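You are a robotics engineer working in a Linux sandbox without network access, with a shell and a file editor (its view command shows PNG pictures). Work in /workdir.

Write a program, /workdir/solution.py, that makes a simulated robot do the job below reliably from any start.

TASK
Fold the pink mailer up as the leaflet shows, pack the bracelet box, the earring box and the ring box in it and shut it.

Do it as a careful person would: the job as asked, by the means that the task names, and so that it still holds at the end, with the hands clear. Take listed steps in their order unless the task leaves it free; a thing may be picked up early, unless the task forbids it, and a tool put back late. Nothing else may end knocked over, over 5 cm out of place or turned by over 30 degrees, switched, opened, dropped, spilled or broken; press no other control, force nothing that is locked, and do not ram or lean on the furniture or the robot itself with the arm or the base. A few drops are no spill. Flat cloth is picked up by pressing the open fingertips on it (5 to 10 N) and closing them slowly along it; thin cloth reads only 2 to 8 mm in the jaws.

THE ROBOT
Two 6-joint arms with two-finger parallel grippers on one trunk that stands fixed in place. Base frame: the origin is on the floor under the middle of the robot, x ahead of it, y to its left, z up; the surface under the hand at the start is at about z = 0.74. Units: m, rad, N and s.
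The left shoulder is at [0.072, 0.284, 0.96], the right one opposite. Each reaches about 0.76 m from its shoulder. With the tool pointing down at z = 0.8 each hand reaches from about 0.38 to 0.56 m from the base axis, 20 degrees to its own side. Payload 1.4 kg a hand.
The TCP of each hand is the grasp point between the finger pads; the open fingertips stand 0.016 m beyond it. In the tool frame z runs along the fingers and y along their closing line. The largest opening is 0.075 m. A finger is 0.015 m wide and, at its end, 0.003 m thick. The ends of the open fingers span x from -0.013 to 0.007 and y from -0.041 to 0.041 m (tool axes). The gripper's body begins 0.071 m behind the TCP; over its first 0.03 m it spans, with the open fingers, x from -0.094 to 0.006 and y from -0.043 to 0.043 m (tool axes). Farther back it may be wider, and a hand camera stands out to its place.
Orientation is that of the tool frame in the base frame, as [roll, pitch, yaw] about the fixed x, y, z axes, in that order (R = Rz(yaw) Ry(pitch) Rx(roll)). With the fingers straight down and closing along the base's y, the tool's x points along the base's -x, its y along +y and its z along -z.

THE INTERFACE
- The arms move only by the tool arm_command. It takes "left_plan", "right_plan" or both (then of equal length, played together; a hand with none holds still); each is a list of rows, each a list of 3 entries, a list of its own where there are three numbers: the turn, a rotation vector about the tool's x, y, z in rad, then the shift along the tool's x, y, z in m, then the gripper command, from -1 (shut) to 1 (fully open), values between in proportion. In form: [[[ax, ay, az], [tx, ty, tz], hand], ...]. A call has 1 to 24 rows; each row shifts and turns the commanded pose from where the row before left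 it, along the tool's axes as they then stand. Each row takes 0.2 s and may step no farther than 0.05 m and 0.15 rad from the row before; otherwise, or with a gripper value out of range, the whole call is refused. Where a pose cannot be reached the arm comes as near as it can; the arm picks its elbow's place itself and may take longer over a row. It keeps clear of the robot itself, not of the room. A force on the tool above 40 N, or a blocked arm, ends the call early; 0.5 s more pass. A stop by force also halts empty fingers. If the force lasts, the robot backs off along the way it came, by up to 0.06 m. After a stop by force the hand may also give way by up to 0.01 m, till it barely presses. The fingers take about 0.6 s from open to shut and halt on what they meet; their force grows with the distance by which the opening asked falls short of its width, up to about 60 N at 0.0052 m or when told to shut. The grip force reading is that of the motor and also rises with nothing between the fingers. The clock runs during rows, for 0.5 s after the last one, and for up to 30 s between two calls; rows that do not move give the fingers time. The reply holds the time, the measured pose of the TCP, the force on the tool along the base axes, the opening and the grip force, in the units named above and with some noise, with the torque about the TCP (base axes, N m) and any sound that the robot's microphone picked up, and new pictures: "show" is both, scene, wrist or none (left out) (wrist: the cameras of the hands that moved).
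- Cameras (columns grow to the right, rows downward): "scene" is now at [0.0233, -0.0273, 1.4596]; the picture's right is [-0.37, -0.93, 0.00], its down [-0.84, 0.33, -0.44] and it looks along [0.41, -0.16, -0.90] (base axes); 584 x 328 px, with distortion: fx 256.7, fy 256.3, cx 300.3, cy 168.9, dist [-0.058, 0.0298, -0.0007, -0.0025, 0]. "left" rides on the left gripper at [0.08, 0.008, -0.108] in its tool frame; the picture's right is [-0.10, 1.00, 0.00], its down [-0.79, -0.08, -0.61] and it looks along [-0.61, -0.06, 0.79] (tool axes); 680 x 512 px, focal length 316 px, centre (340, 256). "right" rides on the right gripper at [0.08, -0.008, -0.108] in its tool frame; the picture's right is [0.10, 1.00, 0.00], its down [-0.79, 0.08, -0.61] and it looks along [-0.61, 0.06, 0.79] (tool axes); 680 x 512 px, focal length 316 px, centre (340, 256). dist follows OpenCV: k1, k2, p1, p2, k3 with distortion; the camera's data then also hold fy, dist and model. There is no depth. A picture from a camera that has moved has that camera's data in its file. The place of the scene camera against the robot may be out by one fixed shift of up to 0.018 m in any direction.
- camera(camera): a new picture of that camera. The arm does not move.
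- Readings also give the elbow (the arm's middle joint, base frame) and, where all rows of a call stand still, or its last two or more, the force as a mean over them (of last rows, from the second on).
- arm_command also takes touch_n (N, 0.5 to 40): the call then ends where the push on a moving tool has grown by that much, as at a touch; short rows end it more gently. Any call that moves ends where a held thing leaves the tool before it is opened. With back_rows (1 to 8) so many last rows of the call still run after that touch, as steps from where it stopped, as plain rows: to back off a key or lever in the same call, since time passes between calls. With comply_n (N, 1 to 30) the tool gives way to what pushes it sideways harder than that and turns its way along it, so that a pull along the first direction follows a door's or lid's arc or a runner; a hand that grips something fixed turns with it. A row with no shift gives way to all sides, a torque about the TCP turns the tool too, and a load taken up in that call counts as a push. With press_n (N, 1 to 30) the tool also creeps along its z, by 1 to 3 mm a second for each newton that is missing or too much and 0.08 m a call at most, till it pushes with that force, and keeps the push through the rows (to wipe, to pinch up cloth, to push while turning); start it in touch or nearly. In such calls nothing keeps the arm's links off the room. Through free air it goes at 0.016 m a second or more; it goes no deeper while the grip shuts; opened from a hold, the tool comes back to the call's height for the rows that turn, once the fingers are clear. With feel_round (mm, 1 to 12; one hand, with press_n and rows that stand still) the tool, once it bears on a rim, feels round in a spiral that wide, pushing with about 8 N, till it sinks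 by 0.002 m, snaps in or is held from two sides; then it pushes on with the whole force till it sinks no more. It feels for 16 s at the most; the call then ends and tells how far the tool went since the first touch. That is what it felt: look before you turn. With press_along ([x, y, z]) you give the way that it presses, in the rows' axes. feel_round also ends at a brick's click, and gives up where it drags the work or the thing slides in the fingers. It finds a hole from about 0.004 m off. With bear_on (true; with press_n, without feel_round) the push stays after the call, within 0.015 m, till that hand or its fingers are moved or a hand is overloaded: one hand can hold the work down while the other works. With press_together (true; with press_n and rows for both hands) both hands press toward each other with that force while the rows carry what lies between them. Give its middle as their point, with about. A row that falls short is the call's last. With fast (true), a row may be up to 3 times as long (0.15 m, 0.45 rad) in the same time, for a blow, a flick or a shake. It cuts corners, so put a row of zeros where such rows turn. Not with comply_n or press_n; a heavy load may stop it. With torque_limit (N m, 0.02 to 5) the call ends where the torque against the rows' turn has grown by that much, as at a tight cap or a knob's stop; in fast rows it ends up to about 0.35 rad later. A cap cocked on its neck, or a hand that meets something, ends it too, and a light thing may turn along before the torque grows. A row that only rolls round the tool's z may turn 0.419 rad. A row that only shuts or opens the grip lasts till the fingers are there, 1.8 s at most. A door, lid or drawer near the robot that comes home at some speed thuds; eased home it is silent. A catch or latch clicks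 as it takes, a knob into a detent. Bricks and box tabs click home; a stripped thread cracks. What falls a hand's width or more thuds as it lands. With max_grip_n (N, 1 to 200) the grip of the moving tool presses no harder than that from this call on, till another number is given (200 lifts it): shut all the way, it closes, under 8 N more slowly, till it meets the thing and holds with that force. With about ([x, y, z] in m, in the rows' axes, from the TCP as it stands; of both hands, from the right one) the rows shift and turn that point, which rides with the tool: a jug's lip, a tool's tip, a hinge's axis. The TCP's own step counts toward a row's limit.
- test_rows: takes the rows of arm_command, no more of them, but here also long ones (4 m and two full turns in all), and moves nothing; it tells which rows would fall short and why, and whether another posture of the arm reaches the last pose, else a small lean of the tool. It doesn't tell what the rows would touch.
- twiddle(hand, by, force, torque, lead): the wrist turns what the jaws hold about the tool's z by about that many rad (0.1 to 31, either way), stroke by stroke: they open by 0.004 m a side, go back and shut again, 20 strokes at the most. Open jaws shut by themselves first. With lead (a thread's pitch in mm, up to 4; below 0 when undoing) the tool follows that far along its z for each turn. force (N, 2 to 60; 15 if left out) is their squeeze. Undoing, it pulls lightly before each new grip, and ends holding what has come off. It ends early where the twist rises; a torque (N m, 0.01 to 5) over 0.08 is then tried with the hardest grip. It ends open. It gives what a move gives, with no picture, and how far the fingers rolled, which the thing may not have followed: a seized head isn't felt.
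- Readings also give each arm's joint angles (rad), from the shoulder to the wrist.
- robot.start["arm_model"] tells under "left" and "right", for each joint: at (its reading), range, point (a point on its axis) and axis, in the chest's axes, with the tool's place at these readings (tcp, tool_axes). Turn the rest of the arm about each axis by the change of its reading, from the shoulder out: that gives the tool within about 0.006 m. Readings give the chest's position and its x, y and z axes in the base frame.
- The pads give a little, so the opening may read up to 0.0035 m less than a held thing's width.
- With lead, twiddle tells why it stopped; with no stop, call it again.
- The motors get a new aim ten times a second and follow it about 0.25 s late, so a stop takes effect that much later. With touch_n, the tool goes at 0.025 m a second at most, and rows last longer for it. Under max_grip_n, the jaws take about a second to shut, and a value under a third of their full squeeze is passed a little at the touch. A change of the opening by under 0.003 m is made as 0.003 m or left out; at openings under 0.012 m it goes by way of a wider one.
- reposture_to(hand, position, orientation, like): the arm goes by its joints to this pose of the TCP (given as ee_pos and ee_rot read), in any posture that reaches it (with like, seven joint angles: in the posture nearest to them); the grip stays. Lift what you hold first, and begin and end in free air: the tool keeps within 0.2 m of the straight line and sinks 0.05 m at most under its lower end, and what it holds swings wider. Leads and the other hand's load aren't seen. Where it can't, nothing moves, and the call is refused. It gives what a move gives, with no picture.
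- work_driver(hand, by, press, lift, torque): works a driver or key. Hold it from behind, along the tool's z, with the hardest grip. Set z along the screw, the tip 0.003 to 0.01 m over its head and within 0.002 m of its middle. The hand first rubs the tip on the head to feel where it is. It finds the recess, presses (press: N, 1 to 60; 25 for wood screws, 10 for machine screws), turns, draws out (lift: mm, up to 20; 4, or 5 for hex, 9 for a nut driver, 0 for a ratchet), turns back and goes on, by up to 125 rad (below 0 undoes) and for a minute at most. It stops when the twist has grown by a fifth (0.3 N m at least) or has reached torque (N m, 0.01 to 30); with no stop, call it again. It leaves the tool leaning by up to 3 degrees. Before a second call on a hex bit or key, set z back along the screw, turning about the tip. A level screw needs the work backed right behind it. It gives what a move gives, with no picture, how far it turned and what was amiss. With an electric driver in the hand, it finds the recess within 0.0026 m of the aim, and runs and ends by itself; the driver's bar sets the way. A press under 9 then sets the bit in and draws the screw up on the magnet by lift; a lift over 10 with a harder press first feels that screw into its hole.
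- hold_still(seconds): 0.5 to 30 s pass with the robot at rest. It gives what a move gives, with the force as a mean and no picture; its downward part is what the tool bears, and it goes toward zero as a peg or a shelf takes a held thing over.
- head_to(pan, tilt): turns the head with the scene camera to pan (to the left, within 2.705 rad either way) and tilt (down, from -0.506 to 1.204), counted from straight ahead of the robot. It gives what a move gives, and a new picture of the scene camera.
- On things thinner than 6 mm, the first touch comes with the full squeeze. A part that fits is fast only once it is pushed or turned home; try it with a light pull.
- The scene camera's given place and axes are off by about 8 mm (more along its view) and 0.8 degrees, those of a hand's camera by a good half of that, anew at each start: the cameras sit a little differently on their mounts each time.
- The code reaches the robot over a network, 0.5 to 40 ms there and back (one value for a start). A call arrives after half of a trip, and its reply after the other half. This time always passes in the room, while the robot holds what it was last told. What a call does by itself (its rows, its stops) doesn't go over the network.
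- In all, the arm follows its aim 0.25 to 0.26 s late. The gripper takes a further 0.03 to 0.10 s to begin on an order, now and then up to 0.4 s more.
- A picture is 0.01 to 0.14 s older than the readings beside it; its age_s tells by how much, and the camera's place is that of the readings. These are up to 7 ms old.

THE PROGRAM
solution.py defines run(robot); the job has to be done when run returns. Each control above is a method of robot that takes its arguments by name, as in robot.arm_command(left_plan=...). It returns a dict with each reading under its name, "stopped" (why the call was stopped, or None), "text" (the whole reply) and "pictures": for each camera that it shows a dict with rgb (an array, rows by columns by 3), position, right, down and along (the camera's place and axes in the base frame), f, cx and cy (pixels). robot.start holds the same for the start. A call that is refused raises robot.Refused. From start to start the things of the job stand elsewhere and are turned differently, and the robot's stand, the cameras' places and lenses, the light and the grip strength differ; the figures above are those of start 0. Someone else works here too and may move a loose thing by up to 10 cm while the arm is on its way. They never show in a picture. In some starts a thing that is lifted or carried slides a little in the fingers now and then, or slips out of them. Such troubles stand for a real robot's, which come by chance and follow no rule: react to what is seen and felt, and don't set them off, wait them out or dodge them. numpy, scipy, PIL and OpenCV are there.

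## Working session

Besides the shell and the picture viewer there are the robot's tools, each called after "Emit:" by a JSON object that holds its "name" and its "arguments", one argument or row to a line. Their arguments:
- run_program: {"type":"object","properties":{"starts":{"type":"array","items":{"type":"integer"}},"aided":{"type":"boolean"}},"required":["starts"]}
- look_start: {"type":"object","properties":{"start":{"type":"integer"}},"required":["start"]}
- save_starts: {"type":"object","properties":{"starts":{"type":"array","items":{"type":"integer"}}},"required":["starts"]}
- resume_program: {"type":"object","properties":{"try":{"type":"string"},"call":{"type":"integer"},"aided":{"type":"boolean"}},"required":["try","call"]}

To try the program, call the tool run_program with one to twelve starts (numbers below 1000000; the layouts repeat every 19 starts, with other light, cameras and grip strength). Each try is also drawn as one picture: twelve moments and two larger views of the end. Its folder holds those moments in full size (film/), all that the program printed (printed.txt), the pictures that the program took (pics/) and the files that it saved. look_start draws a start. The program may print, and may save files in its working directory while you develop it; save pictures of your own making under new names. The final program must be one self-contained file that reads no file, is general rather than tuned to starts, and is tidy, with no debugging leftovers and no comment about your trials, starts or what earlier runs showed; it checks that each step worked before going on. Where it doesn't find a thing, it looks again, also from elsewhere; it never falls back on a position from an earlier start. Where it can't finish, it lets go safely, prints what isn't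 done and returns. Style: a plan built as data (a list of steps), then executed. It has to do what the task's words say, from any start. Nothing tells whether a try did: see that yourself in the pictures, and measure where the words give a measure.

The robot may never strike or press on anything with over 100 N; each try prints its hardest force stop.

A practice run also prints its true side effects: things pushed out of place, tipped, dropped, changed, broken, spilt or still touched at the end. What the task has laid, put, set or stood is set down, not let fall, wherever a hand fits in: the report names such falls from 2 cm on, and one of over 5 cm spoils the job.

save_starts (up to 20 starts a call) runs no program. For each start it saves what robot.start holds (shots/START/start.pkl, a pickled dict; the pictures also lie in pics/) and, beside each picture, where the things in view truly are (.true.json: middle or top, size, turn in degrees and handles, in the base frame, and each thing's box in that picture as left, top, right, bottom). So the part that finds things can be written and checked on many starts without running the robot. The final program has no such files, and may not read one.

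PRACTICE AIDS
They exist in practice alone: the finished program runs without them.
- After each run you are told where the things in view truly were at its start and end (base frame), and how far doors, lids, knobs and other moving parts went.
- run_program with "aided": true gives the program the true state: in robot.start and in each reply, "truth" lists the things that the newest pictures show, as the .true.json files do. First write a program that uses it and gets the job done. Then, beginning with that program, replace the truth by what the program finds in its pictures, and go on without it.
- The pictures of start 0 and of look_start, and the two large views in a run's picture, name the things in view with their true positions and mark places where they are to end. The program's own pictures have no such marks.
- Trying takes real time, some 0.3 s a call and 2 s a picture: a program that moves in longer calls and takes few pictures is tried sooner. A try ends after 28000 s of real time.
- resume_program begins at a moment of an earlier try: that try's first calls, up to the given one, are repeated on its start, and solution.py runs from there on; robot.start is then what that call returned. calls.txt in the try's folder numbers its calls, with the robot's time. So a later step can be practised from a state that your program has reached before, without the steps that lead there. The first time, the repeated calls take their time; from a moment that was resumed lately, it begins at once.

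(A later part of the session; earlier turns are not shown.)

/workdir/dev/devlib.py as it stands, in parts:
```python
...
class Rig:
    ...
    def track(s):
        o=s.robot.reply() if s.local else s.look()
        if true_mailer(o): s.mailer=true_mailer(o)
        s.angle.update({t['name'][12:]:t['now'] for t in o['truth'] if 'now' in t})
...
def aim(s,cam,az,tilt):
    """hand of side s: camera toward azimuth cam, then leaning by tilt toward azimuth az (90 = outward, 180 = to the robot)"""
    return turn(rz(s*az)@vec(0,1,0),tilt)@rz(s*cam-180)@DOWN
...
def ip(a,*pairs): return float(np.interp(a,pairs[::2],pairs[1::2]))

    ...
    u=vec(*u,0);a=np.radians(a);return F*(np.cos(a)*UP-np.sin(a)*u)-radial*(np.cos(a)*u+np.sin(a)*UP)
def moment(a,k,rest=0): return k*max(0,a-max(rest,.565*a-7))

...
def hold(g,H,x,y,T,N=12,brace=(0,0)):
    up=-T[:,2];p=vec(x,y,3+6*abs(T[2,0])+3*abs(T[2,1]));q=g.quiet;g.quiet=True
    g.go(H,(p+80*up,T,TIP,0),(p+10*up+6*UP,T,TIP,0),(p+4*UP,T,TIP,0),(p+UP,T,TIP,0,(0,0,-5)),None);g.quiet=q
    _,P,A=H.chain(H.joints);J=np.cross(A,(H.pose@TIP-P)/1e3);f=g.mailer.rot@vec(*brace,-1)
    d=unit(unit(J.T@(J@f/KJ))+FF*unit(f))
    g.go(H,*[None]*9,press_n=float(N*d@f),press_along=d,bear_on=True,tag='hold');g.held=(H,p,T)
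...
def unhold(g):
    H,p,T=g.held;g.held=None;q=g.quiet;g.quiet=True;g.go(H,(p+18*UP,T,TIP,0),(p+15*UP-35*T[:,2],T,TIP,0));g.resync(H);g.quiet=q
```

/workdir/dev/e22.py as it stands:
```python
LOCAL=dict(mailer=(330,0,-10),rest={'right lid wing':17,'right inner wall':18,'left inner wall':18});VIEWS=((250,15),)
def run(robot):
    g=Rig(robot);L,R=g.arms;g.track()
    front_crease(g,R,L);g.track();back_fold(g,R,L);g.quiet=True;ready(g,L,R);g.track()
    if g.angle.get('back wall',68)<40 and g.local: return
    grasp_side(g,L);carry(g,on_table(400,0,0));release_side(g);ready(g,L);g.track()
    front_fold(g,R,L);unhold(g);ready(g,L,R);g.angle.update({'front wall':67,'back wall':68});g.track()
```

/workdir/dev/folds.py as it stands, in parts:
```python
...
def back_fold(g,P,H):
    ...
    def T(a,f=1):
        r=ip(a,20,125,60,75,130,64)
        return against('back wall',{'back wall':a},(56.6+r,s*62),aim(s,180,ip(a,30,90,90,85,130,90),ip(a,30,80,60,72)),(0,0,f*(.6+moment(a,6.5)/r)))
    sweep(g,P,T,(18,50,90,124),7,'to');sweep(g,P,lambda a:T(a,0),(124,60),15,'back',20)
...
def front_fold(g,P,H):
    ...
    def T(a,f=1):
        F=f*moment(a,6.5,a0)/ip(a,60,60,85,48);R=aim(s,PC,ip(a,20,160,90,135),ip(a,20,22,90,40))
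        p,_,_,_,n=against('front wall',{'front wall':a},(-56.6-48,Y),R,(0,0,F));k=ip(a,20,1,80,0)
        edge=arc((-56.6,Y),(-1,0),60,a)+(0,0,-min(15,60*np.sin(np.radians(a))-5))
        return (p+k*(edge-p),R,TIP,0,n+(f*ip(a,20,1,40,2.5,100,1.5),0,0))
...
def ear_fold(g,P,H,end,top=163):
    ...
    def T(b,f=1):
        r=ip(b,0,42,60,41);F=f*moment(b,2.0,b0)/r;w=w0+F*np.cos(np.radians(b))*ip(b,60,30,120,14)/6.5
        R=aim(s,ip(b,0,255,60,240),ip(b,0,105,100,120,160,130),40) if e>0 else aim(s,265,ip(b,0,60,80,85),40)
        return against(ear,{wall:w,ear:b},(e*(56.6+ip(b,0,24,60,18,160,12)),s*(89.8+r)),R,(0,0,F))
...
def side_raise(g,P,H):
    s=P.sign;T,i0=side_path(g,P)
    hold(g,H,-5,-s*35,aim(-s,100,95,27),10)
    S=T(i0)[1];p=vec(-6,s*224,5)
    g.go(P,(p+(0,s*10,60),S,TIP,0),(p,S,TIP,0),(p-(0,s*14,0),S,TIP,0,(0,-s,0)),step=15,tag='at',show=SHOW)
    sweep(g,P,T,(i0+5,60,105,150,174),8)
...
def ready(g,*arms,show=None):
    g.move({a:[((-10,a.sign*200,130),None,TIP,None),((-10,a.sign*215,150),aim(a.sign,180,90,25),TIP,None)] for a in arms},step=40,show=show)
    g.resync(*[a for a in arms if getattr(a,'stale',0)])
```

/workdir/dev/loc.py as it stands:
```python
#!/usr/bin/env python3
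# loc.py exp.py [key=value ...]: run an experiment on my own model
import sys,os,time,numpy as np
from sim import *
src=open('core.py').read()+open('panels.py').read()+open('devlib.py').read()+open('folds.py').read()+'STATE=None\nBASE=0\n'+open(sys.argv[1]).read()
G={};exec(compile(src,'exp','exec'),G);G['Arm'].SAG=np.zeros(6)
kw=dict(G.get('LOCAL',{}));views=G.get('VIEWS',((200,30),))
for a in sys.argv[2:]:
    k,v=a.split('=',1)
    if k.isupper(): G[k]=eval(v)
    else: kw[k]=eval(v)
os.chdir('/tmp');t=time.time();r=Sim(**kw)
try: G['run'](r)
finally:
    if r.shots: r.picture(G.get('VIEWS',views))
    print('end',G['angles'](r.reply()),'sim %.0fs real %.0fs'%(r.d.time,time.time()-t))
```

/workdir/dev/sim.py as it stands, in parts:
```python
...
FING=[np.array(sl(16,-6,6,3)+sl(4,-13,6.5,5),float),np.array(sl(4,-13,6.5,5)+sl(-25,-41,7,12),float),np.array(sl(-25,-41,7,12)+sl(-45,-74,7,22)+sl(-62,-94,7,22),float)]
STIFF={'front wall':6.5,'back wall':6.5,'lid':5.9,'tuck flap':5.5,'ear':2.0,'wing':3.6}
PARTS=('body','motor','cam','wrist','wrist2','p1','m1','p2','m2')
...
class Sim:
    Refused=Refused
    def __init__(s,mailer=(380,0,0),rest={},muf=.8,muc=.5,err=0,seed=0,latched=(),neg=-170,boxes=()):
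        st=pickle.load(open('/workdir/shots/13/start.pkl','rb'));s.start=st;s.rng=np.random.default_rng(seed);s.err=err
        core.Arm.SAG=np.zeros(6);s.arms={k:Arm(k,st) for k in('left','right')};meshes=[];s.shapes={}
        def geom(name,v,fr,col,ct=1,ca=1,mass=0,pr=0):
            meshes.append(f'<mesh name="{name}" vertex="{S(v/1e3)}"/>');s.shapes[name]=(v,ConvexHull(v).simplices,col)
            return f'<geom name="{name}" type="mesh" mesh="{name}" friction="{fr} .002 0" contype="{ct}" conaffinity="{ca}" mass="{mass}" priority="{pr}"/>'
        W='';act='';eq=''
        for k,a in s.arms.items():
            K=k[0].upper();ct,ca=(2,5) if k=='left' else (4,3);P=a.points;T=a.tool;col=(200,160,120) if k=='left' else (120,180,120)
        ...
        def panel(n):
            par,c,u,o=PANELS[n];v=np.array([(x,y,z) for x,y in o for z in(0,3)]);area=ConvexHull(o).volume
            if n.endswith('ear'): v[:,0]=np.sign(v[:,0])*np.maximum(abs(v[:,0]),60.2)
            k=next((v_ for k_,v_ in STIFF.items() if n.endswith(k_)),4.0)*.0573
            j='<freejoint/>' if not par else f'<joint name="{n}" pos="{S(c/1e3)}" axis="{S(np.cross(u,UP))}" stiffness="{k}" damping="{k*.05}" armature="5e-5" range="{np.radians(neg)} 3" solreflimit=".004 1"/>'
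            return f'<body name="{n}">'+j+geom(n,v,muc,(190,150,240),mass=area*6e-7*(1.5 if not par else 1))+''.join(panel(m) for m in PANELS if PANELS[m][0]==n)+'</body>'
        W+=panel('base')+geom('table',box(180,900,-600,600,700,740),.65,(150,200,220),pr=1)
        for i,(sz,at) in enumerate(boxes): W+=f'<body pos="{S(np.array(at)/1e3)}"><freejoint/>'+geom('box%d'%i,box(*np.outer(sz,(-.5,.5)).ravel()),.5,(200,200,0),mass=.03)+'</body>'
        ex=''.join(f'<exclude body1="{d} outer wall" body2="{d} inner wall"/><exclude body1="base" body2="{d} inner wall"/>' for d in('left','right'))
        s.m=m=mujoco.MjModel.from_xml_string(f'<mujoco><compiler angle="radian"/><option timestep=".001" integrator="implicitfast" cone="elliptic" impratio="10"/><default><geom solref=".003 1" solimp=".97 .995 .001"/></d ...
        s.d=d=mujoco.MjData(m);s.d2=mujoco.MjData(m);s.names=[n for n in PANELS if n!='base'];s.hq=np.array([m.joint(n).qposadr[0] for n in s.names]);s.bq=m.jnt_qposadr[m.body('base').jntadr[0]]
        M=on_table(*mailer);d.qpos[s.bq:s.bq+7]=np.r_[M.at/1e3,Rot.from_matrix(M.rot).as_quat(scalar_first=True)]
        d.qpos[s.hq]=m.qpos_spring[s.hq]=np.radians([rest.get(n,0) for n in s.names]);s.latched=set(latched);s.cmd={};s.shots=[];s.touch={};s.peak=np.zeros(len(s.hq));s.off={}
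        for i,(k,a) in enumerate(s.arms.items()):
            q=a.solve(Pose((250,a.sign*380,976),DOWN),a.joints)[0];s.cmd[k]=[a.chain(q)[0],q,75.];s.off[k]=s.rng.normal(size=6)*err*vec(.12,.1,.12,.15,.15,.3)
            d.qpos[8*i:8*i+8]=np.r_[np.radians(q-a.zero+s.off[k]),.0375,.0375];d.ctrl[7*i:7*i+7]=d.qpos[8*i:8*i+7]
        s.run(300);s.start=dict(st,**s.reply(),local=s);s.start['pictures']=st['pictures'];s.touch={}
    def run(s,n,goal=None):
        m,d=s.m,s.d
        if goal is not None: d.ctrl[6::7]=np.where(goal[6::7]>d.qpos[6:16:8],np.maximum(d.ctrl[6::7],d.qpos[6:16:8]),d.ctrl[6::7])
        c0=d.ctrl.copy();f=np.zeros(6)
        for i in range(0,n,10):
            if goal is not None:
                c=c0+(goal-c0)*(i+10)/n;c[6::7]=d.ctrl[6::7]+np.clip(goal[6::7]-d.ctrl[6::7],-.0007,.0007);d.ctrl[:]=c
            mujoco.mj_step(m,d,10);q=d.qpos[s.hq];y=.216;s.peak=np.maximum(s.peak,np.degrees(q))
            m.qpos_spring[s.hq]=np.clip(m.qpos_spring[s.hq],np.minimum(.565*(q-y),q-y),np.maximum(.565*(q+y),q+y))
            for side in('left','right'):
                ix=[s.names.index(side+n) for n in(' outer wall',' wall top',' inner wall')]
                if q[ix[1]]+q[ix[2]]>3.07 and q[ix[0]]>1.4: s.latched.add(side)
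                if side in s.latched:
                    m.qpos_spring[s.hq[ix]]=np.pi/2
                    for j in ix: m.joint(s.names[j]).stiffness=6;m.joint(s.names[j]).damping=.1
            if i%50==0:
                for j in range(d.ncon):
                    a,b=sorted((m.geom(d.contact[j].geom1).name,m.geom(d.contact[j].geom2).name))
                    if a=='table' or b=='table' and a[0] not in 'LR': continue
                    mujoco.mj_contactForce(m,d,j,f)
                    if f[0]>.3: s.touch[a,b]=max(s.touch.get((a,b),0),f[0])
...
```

```bash
cd /workdir/dev; python3 - <<'E'
s=open('sim.py').read()
s=s.replace("STIFF={'front wall':6.5,'back wall':6.5,'lid':5.9,'tuck flap':5.5,'ear':2.0,'wing':3.6}","STIFF={'front wall':20,'back wall':20,'lid':18,'tuck flap':17,'ear':6.0,'wing':11}")
s=s.replace("if n.endswith(k_)),4.0)*.0573","if n.endswith(k_)),12.3)*.0573")
s=s.replace('damping="{k*.05}" armature="5e-5"','damping="{k*.012}" frictionloss="{k*.01}" solimpfriction=".99 .999 .001" solreffriction=".004 1" armature="5e-5"')
s=s.replace("d.qpos[s.hq]=m.qpos_spring[s.hq]=np.radians([rest.get(n,0) for n in s.names]);",
 "r0=np.array([rest.get(n,0) for n in s.names],float);d.qpos[s.hq]=np.radians(r0);s.hj=np.array([m.joint(n).id for n in s.names]);s.hd=m.jnt_dofadr[s.hj];s.k0=m.jnt_stiffness[s.hj].copy();s.c=np.array([.63 if n.endswith(('outer wall','top','inner wall')) else .55 for n in s.names]);s.set=np.array([upper.get(n,r) for n,r in zip(s.names,r0)],float)/s.c;s.worn=abs(s.set);")
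s=s.replace("neg=-170,boxes=()):","neg=-170,boxes=(),upper={}):")
s=s.replace("m.qpos_spring[s.hq]=np.clip(m.qpos_spring[s.hq],np.minimum(.565*(q-y),q-y),np.maximum(.565*(q+y),q+y))",
"""qd=np.degrees(q);s.set=np.where(qd-10.5>s.set,qd-10.5,np.where(qd+10.5<s.c*s.set*.5,(qd+10.5)/np.where(qd>-10.5,s.c*.5,1),s.set));s.worn=np.maximum(s.worn,abs(s.set))
            band=.6+.059*s.worn;kk=s.k0*(10.5+.075*s.worn)/(10.5+(1-s.c)*s.worn+2*band-1.2)
            m.qpos_spring[s.hq]=np.radians(s.c*s.set-np.sign(s.set)*(band-.6));m.jnt_stiffness[s.hj]=kk;m.dof_frictionloss[s.hd]=kk*np.radians(band)""")
open('sim.py','w').write(s)
s=open('devlib.py').read()
s=s.replace("def moment(a,k,rest=0): return k*max(0,a-max(rest,.565*a-7))","""def moment(a,length,rest=0):
    peak=max(a,rest/.58+10.5);return .11*length*(10.5+.075*(peak-10.5))*np.clip((a-rest)/(peak-rest),0,1)""")
open('devlib.py','w').write(s)
s=open('folds.py').read()
s=s.replace("moment(a,6.5)","moment(a,180)").replace("moment(a,6.5,a0)","moment(a,180,a0)").replace("moment(b,2.0,b0)/r;w=w0+F*np.cos(np.radians(b))*ip(b,60,30,120,14)/6.5","moment(b,55,b0)/r;w=w0+ip(b,0,3,40,14,90,8)")
open('folds.py','w').write(s)
E
cat > l9.py <<'E'
LOCAL=dict(mailer=(408,-15,5),rest={'right lid wing':18,'back wall':68,'lid':-13,'front wall':68,'right inner wall':20,'left inner wall':20});VIEWS=((235,35),)
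def run(robot):
    g=Rig(robot);L,R=g.arms;g.track()
    for P,H in((R,L),):
        hold(g,H,0,H.sign*45,aim(H.sign,100,95,27))
        for end,top in(('back',138),('front',138)):
            ear_fold(g,P,H,end,top);g.quiet=True;ready(g,P);g.quiet=False
        unhold(g);g.quiet=True;ready(g,H);g.quiet=False;g.track()
    side_raise(g,R,L)
E
./loc.py l9.py | ./flt 220 | sed 's/Li=20 //;s/Ri=20 //;s/Rw=18 //;s/lid=-1[35]//'; ./loc.py e22.py | ./flt 130 | sed 's/Li=18 Ri=18//' | tail -14
```

```text
2 hold l(-2,48,6) e(-2,3,-1) F(1,0,12) Li=17 Ri=17 Rw=15 b=55 f=64 lid=-6 M448,-65,740 10 t0 Lm1~lfe:3 Lp0~low:14 Lp1~lfe:2
3 at r(98,-143,15) e(10,-17,7) F(3,-8,5) Li=17 Rbe=-2 Ri=11 Rt=-4 Rw=15 b=22 f=63 lid=-6 M450,-65,740 11 t0 Lm0~low:2 Lp0~low:15 Rbody~riw:2 Rp0~rbe:9
4 to45 r(41,-120,31) e(-4,5,1) F(4,-1,-2) Li=18 Ri=16 Rw=15 b=47 f=63 lid=-5 M450,-65,740 11 t0 Lm0~low:2 Lp0~low:14 Rbody~riw:4 Rp0~rbe:6
5 to90 r(30,-90,40) e(-2,7,2) F(4,0,-2) Li=18 Ri=16 Rw=15 b=48 f=62 lid=-5 M450,-65,740 11 t0 Lm0~low:2 Lp0~low:14
6 to135 r(42,-60,35) e(4,3,4) F(0,-1,2) Li=18 Ri=17 Rw=16 b=48 f=62 lid=-5 M450,-65,740 11 t0 Lm0~low:2 Lp0~low:14
7 to138 r(43,-59,33) e(4,2,4) F(-1,-1,2) Li=18 Ri=17 Rw=16 b=48 f=62 lid=-5 M450,-65,740 11 t0 Lm0~low:2 Lp0~low:14
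8 back65 r(37,-115,35) e(0,-1,0) F(-4,0,2) Li=18 Ri=17 Rw=16 b=49 f=62 lid=-5 M450,-65,740 11 t0 Lm0~low:2 Lp0~low:14
9 out r(38,-165,104) e(1,-1,0) F(0,0,-1) Li=18 Ri=17 Rw=16 b=49 f=62 lid=-5 M450,-65,740 11 t0 Lm0~low:2 Lp0~low:14
11 at r(-99,-152,15) e(-11,-26,3) F(-3,-20,9) Li=18 Rfe=-7 Ri=17 Rw=16 b=51 f=54 lid=-5 M451,-63,740 11 t0 Lm0~low:5 Lp0~low:19 Rp2~rfe:21
12 to45 r(-42,-129,30) e(1,-5,1) F(2,-6,0) Li=18 Rfe=12 Ri=19 Rw=16 b=52 f=90 lid=-5 M457,-59,740 14 t0 Lm0~low:6 Lp0~low:16 Rbody~riw:5 Rp1~fw:1 Rp1~rfe:4 Rp2~rfe:18
13 to90 r(-33,-99,35) e(-4,-3,-1) F(1,-6,0) Li=18 Rfe=11 Ri=18 Rw=16 b=52 f=101 lid=-6 M458,-59,740 14 t0 Lm0~low:5 Lp0~low:13 Rp1~fw:6 Rp2~fw:6 Rp2~rfe:4
14 to135 r(-30,-83,28) e(5,-19,-2) F(2,-14,9) Li=18 Rfe=8 Ri=18 Rw=16 b=52 f=109 lid=-6 M458,-59,740 14 t0 Lm0~low:5 Lp0~low:13 Rbody~rfe:11 Rp2~fw:3 Rp2~rfe:7 rfe~row:11
15 to138 r(-29,-83,27) e(7,-20,-1) F(2,-14,10) Li=18 Rfe=8 Ri=18 Rw=16 b=53 f=109 lid=-6 M458,-59,740 14 t0 Lm0~low:5 Lp0~low:13 Rbody~rfe:13 Rp2~rfe:6 rfe~row:13
16 back65 r(-41,-111,34) e(-7,3,2) F(-6,2,3) Li=18 Rfe=9 Ri=18 Rw=16 b=53 f=84 lid=-6 M464,-60,740 17 t0 Lm0~low:6 Lp0~low:13 Rbody~rfe:13 Rp2~fw:2 Rp2~rfe:5 rfe~row:13
17 out r(-34,-164,102) e(0,0,0) F(0,0,-1) Li=18 Ri=18 Rw=16 b=53 f=68 lid=-6 M464,-60,740 17 t0 Lm0~low:4 Lp0~low:11 Rp1~fw:3 Rp2~rfe:2
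23 hold l(-6,38,6) e(-1,3,-1) F(2,-1,10) Li=18 Ri=18 Rw=16 b=53 f=62 lid=-5 M464,-60,740 18 t0 Lm0~low:4 Lp0~low:11
 IK miss right 21 [ -7.1 68.6 34.4 88. 53.2 -23.4]
 IK miss right 79 [ -8.2 70.9 31.6 88. 51.1 -26.2]
 IK miss right 76 [ -9.2 72.9 31.6 84.7 49.2 -29.3]
 IK miss right 74 [-10.1 74.5 31.6 82. 47.4 -32.3]
 IK miss right 75 [-11. 76. 31.6 80.6 45.8 -35.2]
 IK miss right 77 [-11.7 77.5 31.6 79.9 44.3 -38.1]
 IK miss right 72 [-11.5 78.8 31.6 79.7 44.2 -38. ]
 IK miss right 67 [-11.3 80.2 31.6 79.6 44.2 -37.8]
 IK miss right 62 [-11.1 81.5 31.6 79.4 44.1 -37.7]
 IK miss right 57 [-11. 82.8 31.6 79.2 44.1 -37.5]
 IK miss right 53 [-10.8 84.1 31.6 79. 44. -37.3]
 IK miss right 49 [ -9.5 84.3 31.6 79.2 43.4 -36.1]
24 at r(-13,-214,3) e(-7,-4,-2) F(-3,-4,8) Li=18 Ri=18 Rw=16 b=53 f=62 lid=-5 M465,-60,740 18 t0 Rm0~table:59
 IK miss right 55 [ -9.3 83.8 30.7 79.4 43.4 -36.8]
 IK miss right 58 [ -9.2 82.8 30.7 79.6 43.3 -36.6]
 IK miss right 62 [ -9. 81.7 30.7 79.8 43.2 -36.5]
 IK miss right 61 [ -8.8 81. 30.7 80. 43.1 -35.7]
 IK miss right 60 [ -8.6 80.3 30.7 80.2 43. -34.8]
 IK miss right 60 [ -8.4 79.6 30.7 80.5 42.9 -33.9]
 IK miss right 59 [ -8.1 78.9 30.7 80.9 42.8 -33. ]
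 IK miss right 58 [ -7.8 78.3 30.7 81.4 42.7 -32. ]
 IK miss right 57 [ -7.5 77.6 30.7 82.1 42.6 -31. ]
 IK miss right 56 [ -7.1 77. 30.7 83.2 42.6 -29.9]
 IK miss right 56 [ -6.7 76.4 30.7 84.9 42.5 -28.9]
25 to60 r(0,-183,63) e(6,-5,-13) F(5,-4,-3) Li=18 Ri=38 Ro=3 Rt=26 Rw=16 b=53 f=61 lid=-5 M465,-60,742 18 t1 Rm0~table:22 Rp0~riw:3 Rp1~riw:4 rfe~row:7
 IK miss right 58 [ -6.2 76.5 29.2 87.6 42.5 -28. ]
 IK miss right 27 [ -5.8 84.1 13. 88. 42.5 -27. ]
 IK miss right 245 [ -5. 118. 2. 88. 42.4 -26.1]
 IK miss right 248 [ -4.3 118. 2. 88. 42.4 -24. ]
 IK miss right 250 [ -3.4 118. 2. 88. 42.6 -21.5]
 IK miss right 251 [ -2.6 118. 2. 88. 42.9 -19. ]
 IK miss right 256 [ -1.4 118. 2. 88. 44.6 -16. ]
end Li=18 Rt=12 Rw=16 b=53 f=61 lid=-5 M465,-60,740 18 t0 sim 53s real 10s
3 under r(185,-116,4) e(3,-4,-1) F(3,-2,0) Li=16 Ri=16 Rw=24 M331,-1,740 -9 t0 Lm0~fw:11 Lp0~fw:13 Rp1~rlw:3
4 in r(184,-79,36) e(5,-4,0) F(1,-3,1) Li=16 Ri=16 Rw=25 b=4 f=6 lid=2 M333,1,746 -8 t6 Lm0~fw:11 Lp0~fw:13 Rp0~rlw:2 Rp1~rlw:2 Rp
5 A58 r(65,-66,205) e(5,-1,-2) F(5,0,-3) Li=15 Ri=16 Rw=18 b=7 f=60 lid=4 M314,11,790 -3 t61 Lcam~liw:0 Lm0~fw:13 Lp0~fw:10 Rp0~rl
6 A9 r(177,-74,37) e(-1,1,1) F(-4,0,3) Li=16 Ri=12 Rt=-3 Rw=17 f=10 M342,9,750 -3 t10 Lm0~fw:11 Lp0~fw:7 Rcam~riw:1 Rp0~rlw:2 Rp1~
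7 out r(182,-151,20) e(0,-1,0) F(-4,1,2) Li=16 Ri=14 Rw=17 b=-2 f=10 M342,9,750 -3 t10 Lm0~fw:11 Lp0~fw:6 Rcam~riw:1
11 hold l(-14,18,6) e(-2,3,-1) F(-6,5,22) Li=16 Ri=15 Rw=16 f=23 M341,9,740 -3 t0 Lm0~fw:10 Lp0~fw:5
12 under r(184,-117,3) e(2,-5,-2) F(7,-2,-2) Li=16 Ri=16 Rw=24 f=23 M341,9,740 -3 t0 Rp1~rlw:5
13 in r(188,-72,33) e(9,-10,-3) F(4,-5,-2) Li=16 Ri=16 Rw=26 b=13 f=23 lid=6 M347,12,740 0 t0 Rbody~table:21 Rp0~rlw:5 Rp1~rlw:2 R
14 to50 r(124,-66,69) e(5,-4,6) F(7,-2,-2) Li=16 Ri=16 Rw=20 b=55 f=24 lid=5 M348,13,740 1 t0 Rp0~rlw:5 Rp2~rlw:2
15 to90 r(64,-65,75) e(0,-3,4) F(8,-3,0) Li=16 Ri=16 Rw=17 b=98 f=24 lid=3 M347,12,740 0 t0 Rm0~lid:7 Rp0~lid:5 Rp0~rlw:5 Rp2~rlw:
16 to124 r(38,-66,66) e(11,-4,6) F(11,-5,6) Li=16 Ri=16 Rw=16 b=124 f=24 lid=-19 tuck=-7 M347,12,740 0 t0 Lwrist2~tf:7 Rm0~lid:8 R
17 back60 r(101,-62,63) e(0,0,1) F(-3,0,2) Li=16 Ri=16 Rw=18 b=70 f=24 lid=2 M347,12,740 0 t0 Lwrist2~tf:15 Rbody~rlw:1 Rm0~lid:7 
18 out r(112,-163,63) e(0,-1,1) F(-4,3,2) Li=16 Ri=16 Rw=17 b=59 f=24 M347,12,740 0 t0 Rbody~rlw:1
end Li=16 Ri=16 Rw=15 b=53 f=59 M405,-18,740 7 t0 sim 83s real 14sTraceback (most recent call last):
  File "/workdir/dev/./loc.py", line 13, in <module>
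    try: G['run'](r)
         ~~~~~~~~^^^
  File "exp", line 646, in run
  File "exp", line 618, in side_raise
  File "exp", line 549, in sweep
  File "exp", line 410, in move
  File "exp", line 360, in call
  File "/workdir/dev/sim.py", line 97, in arm_command
    o=s.rows(show,max_grip_n,**kw)
  File "/workdir/dev/sim.py", line 109, in rows
    t,sh,g=kw[k+'_plan'][r];assert np.linalg.norm(t)<=.15 and np.linalg.norm(sh)<=.05
                                   ^^^^^^^^^^^^^^^^^^^^^^^^^^^^^^^^^^^^^^^^^^^^^^^^^^
AssertionError
```

```bash
cd /workdir/dev; ls; wc -l *.py; cat sim.py
```

```text
ana.py
arm1.py
arm2.py
arm3.py
arm4.py
ba.py
ba2.py
core.py
crop.py
devlib.py
dry.py
e1.py
e10.py
e11.py
e12.py
e13.py
e14.py
e15.py
e16.py
e17.py
e18.py
e19.py
e2.py
e20.py
e21.py
e22.py
e23.py
e24.py
e25.py
e3.py
e4.py
e5.py
e6.py
e7.py
e8.py
e9.py
flt
folds.py
g1.py
g2.py
g3.py
geo.py
geo1.py
handpic.py
keep.py
kin.py
l1.py
l2.py
l3.py
l4.py
l5.py
l6.py
l7.py
l8.py
l9.py
lib0.py
loc.py
mk.py
mk.sh
mont.py
panels.py
rect.py
sim.py
stiff.py
tip1.py
tops.py
tr.py
vis0.py
    17 ana.py
    14 arm1.py
    29 arm2.py
    10 arm3.py
    28 arm4.py
    22 ba.py
    59 ba2.py
   290 core.py
    17 crop.py
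   214 devlib.py
    39 dry.py
    16 e1.py
    12 e10.py
    18 e11.py
    20 e12.py
     7 e13.py
    19 e14.py
     9 e15.py
    13 e16.py
    25 e17.py
    13 e18.py
     9 e19.py
    15 e2.py
     8 e20.py
     9 e21.py
     7 e22.py
     8 e23.py
     4 e24.py
     3 e25.py
    13 e3.py
    13 e4.py
    14 e5.py
     8 e6.py
    17 e7.py
    20 e8.py
    13 e9.py
    92 folds.py
    11 g1.py
    15 g2.py
    11 g3.py
    60 geo.py
    24 geo1.py
    21 handpic.py
    24 keep.py
    48 kin.py
     3 l1.py
    23 l2.py
     4 l3.py
     4 l4.py
     5 l5.py
     4 l6.py
     4 l7.py
     5 l8.py
     9 l9.py
    62 lib0.py
    16 loc.py
    13 mk.py
    16 mont.py
    39 panels.py
    19 rect.py
   152 sim.py
    21 stiff.py
    21 tip1.py
    14 tops.py
     9 tr.py
    89 vis0.py
  1890 total
# my own rough model of the robot and the blank, for planning
import mujoco,pickle,numpy as np,cv2
from scipy.spatial import ConvexHull
from scipy.spatial.transform import Rotation as Rot
import core; from core import *
exec(open('/workdir/dev/panels.py').read())
S=lambda a:' '.join('%.6g'%v for v in np.ravel(a))
def box(x0,x1,y0,y1,z0,z1): return np.array([(x,y,z) for x in(x0,x1) for y in(y0,y1) for z in(z0,z1)],float)
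def rod(a,b,r):
    d=unit(b-a);u=unit(np.cross(d,(.3,.5,.8)));v=np.cross(d,u);t=np.linspace(0,2*np.pi,10)[:-1]
    ring=r*(np.outer(np.cos(t),u)+np.outer(np.sin(t),v));return np.r_[a+ring,b+ring]
def sl(z,x0,x1,t): return [(x,y,z) for x in(x0,x1) for y in(0,t)]
FING=[np.array(sl(16,-6,6,3)+sl(4,-13,6.5,5),float),np.array(sl(4,-13,6.5,5)+sl(-25,-41,7,12),float),np.array(sl(-25,-41,7,12)+sl(-45,-74,7,22)+sl(-62,-94,7,22),float)]
STIFF={'front wall':20,'back wall':20,'lid':18,'tuck flap':17,'ear':6.0,'wing':11}
PARTS=('body','motor','cam','wrist','wrist2','p1','m1','p2','m2')
class Refused(Exception): pass
class Sim:
    Refused=Refused
    def __init__(s,mailer=(380,0,0),rest={},muf=.8,muc=.5,err=0,seed=0,latched=(),neg=-170,boxes=(),upper={}):
        st=pickle.load(open('/workdir/shots/13/start.pkl','rb'));s.start=st;s.rng=np.random.default_rng(seed);s.err=err
        core.Arm.SAG=np.zeros(6);s.arms={k:Arm(k,st) for k in('left','right')};meshes=[];s.shapes={}
        def geom(name,v,fr,col,ct=1,ca=1,mass=0,pr=0):
            meshes.append(f'<mesh name="{name}" vertex="{S(v/1e3)}"/>');s.shapes[name]=(v,ConvexHull(v).simplices,col)
            return f'<geom name="{name}" type="mesh" mesh="{name}" friction="{fr} .002 0" contype="{ct}" conaffinity="{ca}" mass="{mass}" priority="{pr}"/>'
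        W='';act='';eq=''
        for k,a in s.arms.items():
            K=k[0].upper();ct,ca=(2,5) if k=='left' else (4,3);P=a.points;T=a.tool;col=(200,160,120) if k=='left' else (120,180,120)
            G=lambda n,v,fr=.6:geom(K+n,v,fr,col,ct,ca,pr=2)
            cen=np.r_[(P[:4]+P[1:5])/2,[P[5],T@(-40,0,-100)]]
            for j in range(6):
                W+=f'<body name="{K}{j}" gravcomp="1"><inertial pos="{S(cen[j]/1e3)}" mass="{max(.2,a.MASSES[j])}" diaginertia=".002 .002 .002"/><joint name="{K}{j}" pos="{S(P[j]/1e3)}" axis="{S(a.axes[j])}" armature="{.03 if j<3 else .004}" damping="{(6,12,6,.9,.8,.4)[j]}" frictionloss="{(.3,.8,.35,.06,.05,.04)[j]}" solimpfriction=".99 .999 .001" solreffriction=".004 1"/>'
                act+=f'<position joint="{K}{j}" kp="{(100,250,100,20,17,10)[j]}"/>'
                if j==1: W+=G('upper',rod(P[1],P[2],38))
                if j==2: W+=G('fore',rod(P[2]+(P[3]-P[2])*.1,P[3],35))
                if j==3: W+=G('wrist',rod(P[3]-a.axes[3]*35,P[3]+a.axes[3]*35,32))+G('wrist2',rod(P[4]-a.axes[4]*10,P[4]+a.axes[4]*70,30))
            W+=G('body',T@box(-94,6,-47,47,-85,-62))+G('motor',T@rod(vec(-44,0,-85),vec(-44,0,-195),28))+G('cam',T@(box(-21,21,-21,21,-21,21)@ry(-37).T+(88,8*a.sign,-118)))+G('bar',T@rod(vec(-20,0,-140),vec(80,0,-140),7))
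            for n,g in(('p',1),('m',-1)):
                W+=f'<body name="{K}{n}" gravcomp="1"><inertial pos="{S(T@(0,0,-40)/1e3)}" mass=".1" diaginertia="1e-4 1e-4 1e-4"/><joint name="{K}{n}" type="slide" axis="{S(T.rot[:,1]*g)}" range="0 .0375" armature=".5" damping="60" solreflimit=".004 1"/>'
                W+=''.join(G(n+str(i),T@(f*(1,g,1)),muf) for i,f in enumerate(FING))+'</body>'
            act+=f'<position joint="{K}p" kp="40000" forcerange="-120 120"/>';eq+=f'<joint joint1="{K}p" joint2="{K}m" solref=".003 1" solimp=".99 .999 .001"/>'
            W+='</body>'*6
        def panel(n):
            par,c,u,o=PANELS[n];v=np.array([(x,y,z) for x,y in o for z in(0,3)]);area=ConvexHull(o).volume
            if n.endswith('ear'): v[:,0]=np.sign(v[:,0])*np.maximum(abs(v[:,0]),60.2)
            k=next((v_ for k_,v_ in STIFF.items() if n.endswith(k_)),12.3)*.0573
            j='<freejoint/>' if not par else f'<joint name="{n}" pos="{S(c/1e3)}" axis="{S(np.cross(u,UP))}" stiffness="{k}" damping="{k*.012}" frictionloss="{k*.01}" solimpfriction=".99 .999 .001" solreffriction=".004 1" armature="5e-5" range="{np.radians(neg)} 3" solreflimit=".004 1"/>'
            return f'<body name="{n}">'+j+geom(n,v,muc,(190,150,240),mass=area*6e-7*(1.5 if not par else 1))+''.join(panel(m) for m in PANELS if PANELS[m][0]==n)+'</body>'
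        W+=panel('base')+geom('table',box(180,900,-600,600,700,740),.65,(150,200,220),pr=1)
        for i,(sz,at) in enumerate(boxes): W+=f'<body pos="{S(np.array(at)/1e3)}"><freejoint/>'+geom('box%d'%i,box(*np.outer(sz,(-.5,.5)).ravel()),.5,(200,200,0),mass=.03)+'</body>'
        ex=''.join(f'<exclude body1="{d} outer wall" body2="{d} inner wall"/><exclude body1="base" body2="{d} inner wall"/>' for d in('left','right'))
        s.m=m=mujoco.MjModel.from_xml_string(f'<mujoco><compiler angle="radian"/><option timestep=".001" integrator="implicitfast" cone="elliptic" impratio="10"/><default><geom solref=".003 1" solimp=".97 .995 .001"/></default><asset>{"".join(meshes)}</asset><worldbody>{W}</worldbody><contact>{ex}</contact><equality>{eq}</equality><actuator>{act}</actuator></mujoco>')
        s.d=d=mujoco.MjData(m);s.d2=mujoco.MjData(m);s.names=[n for n in PANELS if n!='base'];s.hq=np.array([m.joint(n).qposadr[0] for n in s.names]);s.bq=m.jnt_qposadr[m.body('base').jntadr[0]]
        M=on_table(*mailer);d.qpos[s.bq:s.bq+7]=np.r_[M.at/1e3,Rot.from_matrix(M.rot).as_quat(scalar_first=True)]
        r0=np.array([rest.get(n,0) for n in s.names],float);d.qpos[s.hq]=np.radians(r0);s.hj=np.array([m.joint(n).id for n in s.names]);s.hd=m.jnt_dofadr[s.hj];s.k0=m.jnt_stiffness[s.hj].copy();s.c=np.array([.63 if n.endswith(('outer wall','top','inner wall')) else .55 for n in s.names]);s.set=np.array([upper.get(n,r) for n,r in zip(s.names,r0)],float)/s.c;s.worn=abs(s.set);s.latched=set(latched);s.cmd={};s.shots=[];s.touch={};s.peak=np.zeros(len(s.hq));s.off={}
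        for i,(k,a) in enumerate(s.arms.items()):
            q=a.solve(Pose((250,a.sign*380,976),DOWN),a.joints)[0];s.cmd[k]=[a.chain(q)[0],q,75.];s.off[k]=s.rng.normal(size=6)*err*vec(.12,.1,.12,.15,.15,.3)
            d.qpos[8*i:8*i+8]=np.r_[np.radians(q-a.zero+s.off[k]),.0375,.0375];d.ctrl[7*i:7*i+7]=d.qpos[8*i:8*i+7]
        s.run(300);s.start=dict(st,**s.reply(),local=s);s.start['pictures']=st['pictures'];s.touch={}
    def run(s,n,goal=None):
        m,d=s.m,s.d
        if goal is not None: d.ctrl[6::7]=np.where(goal[6::7]>d.qpos[6:16:8],np.maximum(d.ctrl[6::7],d.qpos[6:16:8]),d.ctrl[6::7])
        c0=d.ctrl.copy();f=np.zeros(6)
        for i in range(0,n,10):
            if goal is not None:
                c=c0+(goal-c0)*(i+10)/n;c[6::7]=d.ctrl[6::7]+np.clip(goal[6::7]-d.ctrl[6::7],-.0007,.0007);d.ctrl[:]=c
            mujoco.mj_step(m,d,10);q=d.qpos[s.hq];y=.216;s.peak=np.maximum(s.peak,np.degrees(q))
            qd=np.degrees(q);s.set=np.where(qd-10.5>s.set,qd-10.5,np.where(qd+10.5<s.c*s.set*.5,(qd+10.5)/np.where(qd>-10.5,s.c*.5,1),s.set));s.worn=np.maximum(s.worn,abs(s.set))
            band=.6+.059*s.worn;kk=s.k0*(10.5+.075*s.worn)/(10.5+(1-s.c)*s.worn+2*band-1.2)
            m.qpos_spring[s.hq]=np.radians(s.c*s.set-np.sign(s.set)*(band-.6));m.jnt_stiffness[s.hj]=kk;m.dof_frictionloss[s.hd]=kk*np.radians(band)
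            for side in('left','right'):
                ix=[s.names.index(side+n) for n in(' outer wall',' wall top',' inner wall')]
                if q[ix[1]]+q[ix[2]]>3.07 and q[ix[0]]>1.4: s.latched.add(side)
                if side in s.latched:
                    m.qpos_spring[s.hq[ix]]=np.pi/2
                    for j in ix: m.joint(s.names[j]).stiffness=6;m.joint(s.names[j]).damping=.1
            if i%50==0:
                for j in range(d.ncon):
                    a,b=sorted((m.geom(d.contact[j].geom1).name,m.geom(d.contact[j].geom2).name))
                    if a=='table' or b=='table' and a[0] not in 'LR': continue
                    mujoco.mj_contactForce(m,d,j,f)
                    if f[0]>.3: s.touch[a,b]=max(s.touch.get((a,b),0),f[0])
    def reply(s):
        d=s.d;o=dict(stopped=None,text='',pictures={},time_s=d.time,dry2=1)
        for i,(k,a) in enumerate(s.arms.items()):
            q=np.degrees(d.qpos[8*i:8*i+6])+a.zero-s.off[k];T,P,A=a.chain(q);J=np.r_[np.cross(A,(T.at-P)/1e3).T,A.T]
            o.update({k+'_ee_pos':T.at/1e3,k+'_ee_rot':Rot.from_matrix(T.rot).as_euler('xyz'),k+'_joint angles':np.insert(np.radians(q),2,0),k+'_width':2*d.qpos[8*i+6],k+'_wrist_force':-np.linalg.solve(J.T,d.actuator_force[7*i:7*i+6])[:3],k+'_grip_force':-d.actuator_force[7*i+6]/2})
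        R=d.body('base').xmat.reshape(3,3)
        o['truth']=[dict(name='pink mailer',centre=d.body('base').xpos.copy(),yaw=np.degrees(np.arctan2(R[1,0],R[0,0]))-90,tilt=np.degrees(np.arccos(min(1,R[2,2]))))]+[dict(name='pink mailer '+n,now=np.degrees(d.qpos[j]),pivot=d.xanchor[s.m.joint(n).id].copy()) for n,j in zip(s.names,s.hq)]
        return o
    def reposture_to(s,hand,position,orientation,like):
        T=Pose(1e3*np.array(position),Rot.from_euler('xyz',orientation).as_matrix());a=s.arms[hand];i=list(s.arms).index(hand);q=a.solve(T,s.cmd[hand][1])[0];s.cmd[hand][:2]=T,q
        goal=s.d.ctrl.copy();goal[7*i:7*i+6]=np.radians(q-a.zero+s.off[hand]);s.run(500,goal);return s.reply()
    bear={}
    def arm_command(s,show=None,max_grip_n=None,press_n=None,bear_on=False,**kw):
        s.bear={k:v for k,v in s.bear.items() if k+'_plan' not in kw}
        if press_n: s.bear.update({k:(press_n+2,s.cmd[k][0].rot@np.array(kw['press_along'])) for k in s.arms if k+'_plan' in kw})
        o=s.rows(show,max_grip_n,**kw)
        if press_n and not bear_on: s.bear={k:v for k,v in s.bear.items() if k+'_plan' not in kw}
        return o
    def rows(s,show,max_grip_n,**kw):
        n=max(len(kw.get(k+'_plan',[])) for k in s.arms);text=''
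        for r in range(n):
            goal=s.d.ctrl.copy();shut=False
            for i,(k,a) in enumerate(s.arms.items()):
                if k in s.bear:
                    s.cmd[k][0]=s.cmd[k][0].shifted(s.bear[k][1]*np.clip(.2*(s.bear[k][0]+s.reply()[k+'_wrist_force']@s.bear[k][1]),-4,4));s.cmd[k][1]=a.solve(*s.cmd[k][:2])[0];goal[7*i:7*i+6]=np.radians(s.cmd[k][1]-a.zero+s.off[k])
                if k+'_plan' in kw:
                    if max_grip_n: s.m.actuator_forcerange[7*i+6]=(-2*min(60,max_grip_n),120)
                    t,sh,g=kw[k+'_plan'][r];assert np.linalg.norm(t)<=.15 and np.linalg.norm(sh)<=.05
                    T=s.cmd[k][0]@Pose(1e3*np.array(sh),exp_rot(np.degrees(t)));q,e=a.solve(T,s.cmd[k][1]);w=(g+1)*37.5
                    shut|=w!=s.cmd[k][2] and np.linalg.norm(sh)<1e-5 and np.linalg.norm(t)<1e-4;s.cmd[k]=[T,q,w]
                    if e>2: text='out of reach'
                    goal[7*i:7*i+7]=np.r_[np.radians(q-a.zero+s.off[k]),(w if w else -5)/2e3]
            s.run(700 if shut else 200,goal)
            s.d2.qpos[:]=s.d.qpos;s.d2.qpos[:6]=goal[:6];s.d2.qpos[8:14]=goal[7:13];mujoco.mj_kinematics(s.m,s.d2)
            for nm,(v,_,_) in s.shapes.items():
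                if nm[0] in'LR' and nm[1:] not in('upper','fore'):
                    b=s.d2.body(s.m.geom(nm).bodyid[0]);w=v@b.xmat.reshape(3,3).T+b.xpos*1e3;cam=nm[1:] in('cam','bar');w=w[w[:,2]<(845 if cam else 890)]
                    if len(w) and w[:,0].min()<(156 if cam else 184): s.touch[nm,'KEEP']=max(s.touch.get((nm,'KEEP'),0),(156 if cam else 184)-w[:,0].min())
            near=min((1e3*mujoco.mj_geomDistance(s.m,s.d2,s.m.geom('L'+a).id,s.m.geom('R'+b).id,.03,None) or 30,a,b) for a in PARTS for b in PARTS)
            if near[0]<20: s.touch['L'+near[1],'R'+near[2]+'!']=max(s.touch.get(('L'+near[1],'R'+near[2]+'!'),0),20-near[0])
        s.run(400,goal);o=s.reply();o['text']=text
        if show: s.snap()
        return o
    def camera(s,camera): return s.reply()
    def hold_still(s,seconds): s.run(int(min(seconds,3)*1000));return s.reply()
    def head_to(s,**k): return s.reply()
    def contacts(s):
        ab=lambda n:n if n[0] in 'LR' else ''.join(w[0] for w in n.split()) if ' ' in n else n
        t=' '.join('%s~%s:%.0f'%(ab(a),ab(b),f) for (a,b),f in sorted(s.touch.items()));s.touch={};return t
    def snap(s,tag=''):
        tri=[];d=s.d
        for n,(v,fs,col) in s.shapes.items():
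            if n in('table','plate') or n[1:] in('upper','fore','wrist','wrist2'): continue
            b=d.body(s.m.geom(n).bodyid[0]);w=v@b.xmat.reshape(3,3).T+b.xpos*1e3;tri+=[(w[f],col) for f in fs]
        s.shots.append((tri,d.body('base').xpos*1e3))
    def picture(s,views=((200,30),),size=230,span=380,cols=6):
        ims=[];c=s.shots[0][1]+(0,0,70)
        for i,(tri,_) in enumerate(s.shots):
            col_=[]
            for az,el in views:
                e=rz(az)@ry(-el)@vec(1,0,0);r=unit(np.cross(UP,e));R=np.array([r,np.cross(r,e),e]);im=np.full((size,size,3),235,np.uint8);zb=np.full((size,size),-1e9)
                for w,col in tri:
                    p=(w-c)@R.T*size/span;p[:,:2]+=size/2;n=np.cross(p[1]-p[0],p[2]-p[0])
                    if abs(n[2])<1e-6: continue
                    mk=np.zeros((size,size),np.uint8);cv2.fillConvexPoly(mk,(p[:,:2]*16).astype(np.int32),1,shift=4);y,x=np.nonzero(mk)
                    z=np.clip(p[0,2]-(n[0]*(x-p[0,0])+n[1]*(y-p[0,1]))/n[2],p[:,2].min(),p[:,2].max());ok=z>zb[y,x];zb[y[ok],x[ok]]=z[ok]
                    im[y[ok],x[ok]]=np.array(col)*(.5+.5*abs(unit(n)@unit(vec(.4,-.6,.7))))
                col_.append(im)
            im=np.vstack(col_);cv2.putText(im,str(i),(3,14),0,.5,(0,0,0),1);ims.append(im)
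        cols=min(cols,len(ims));ims+=[ims[0]*0]*(-len(ims)%cols)
        cv2.imwrite('/tmp/a.png',np.vstack([np.hstack(ims[i:i+cols]) for i in range(0,len(ims),cols)]))
```

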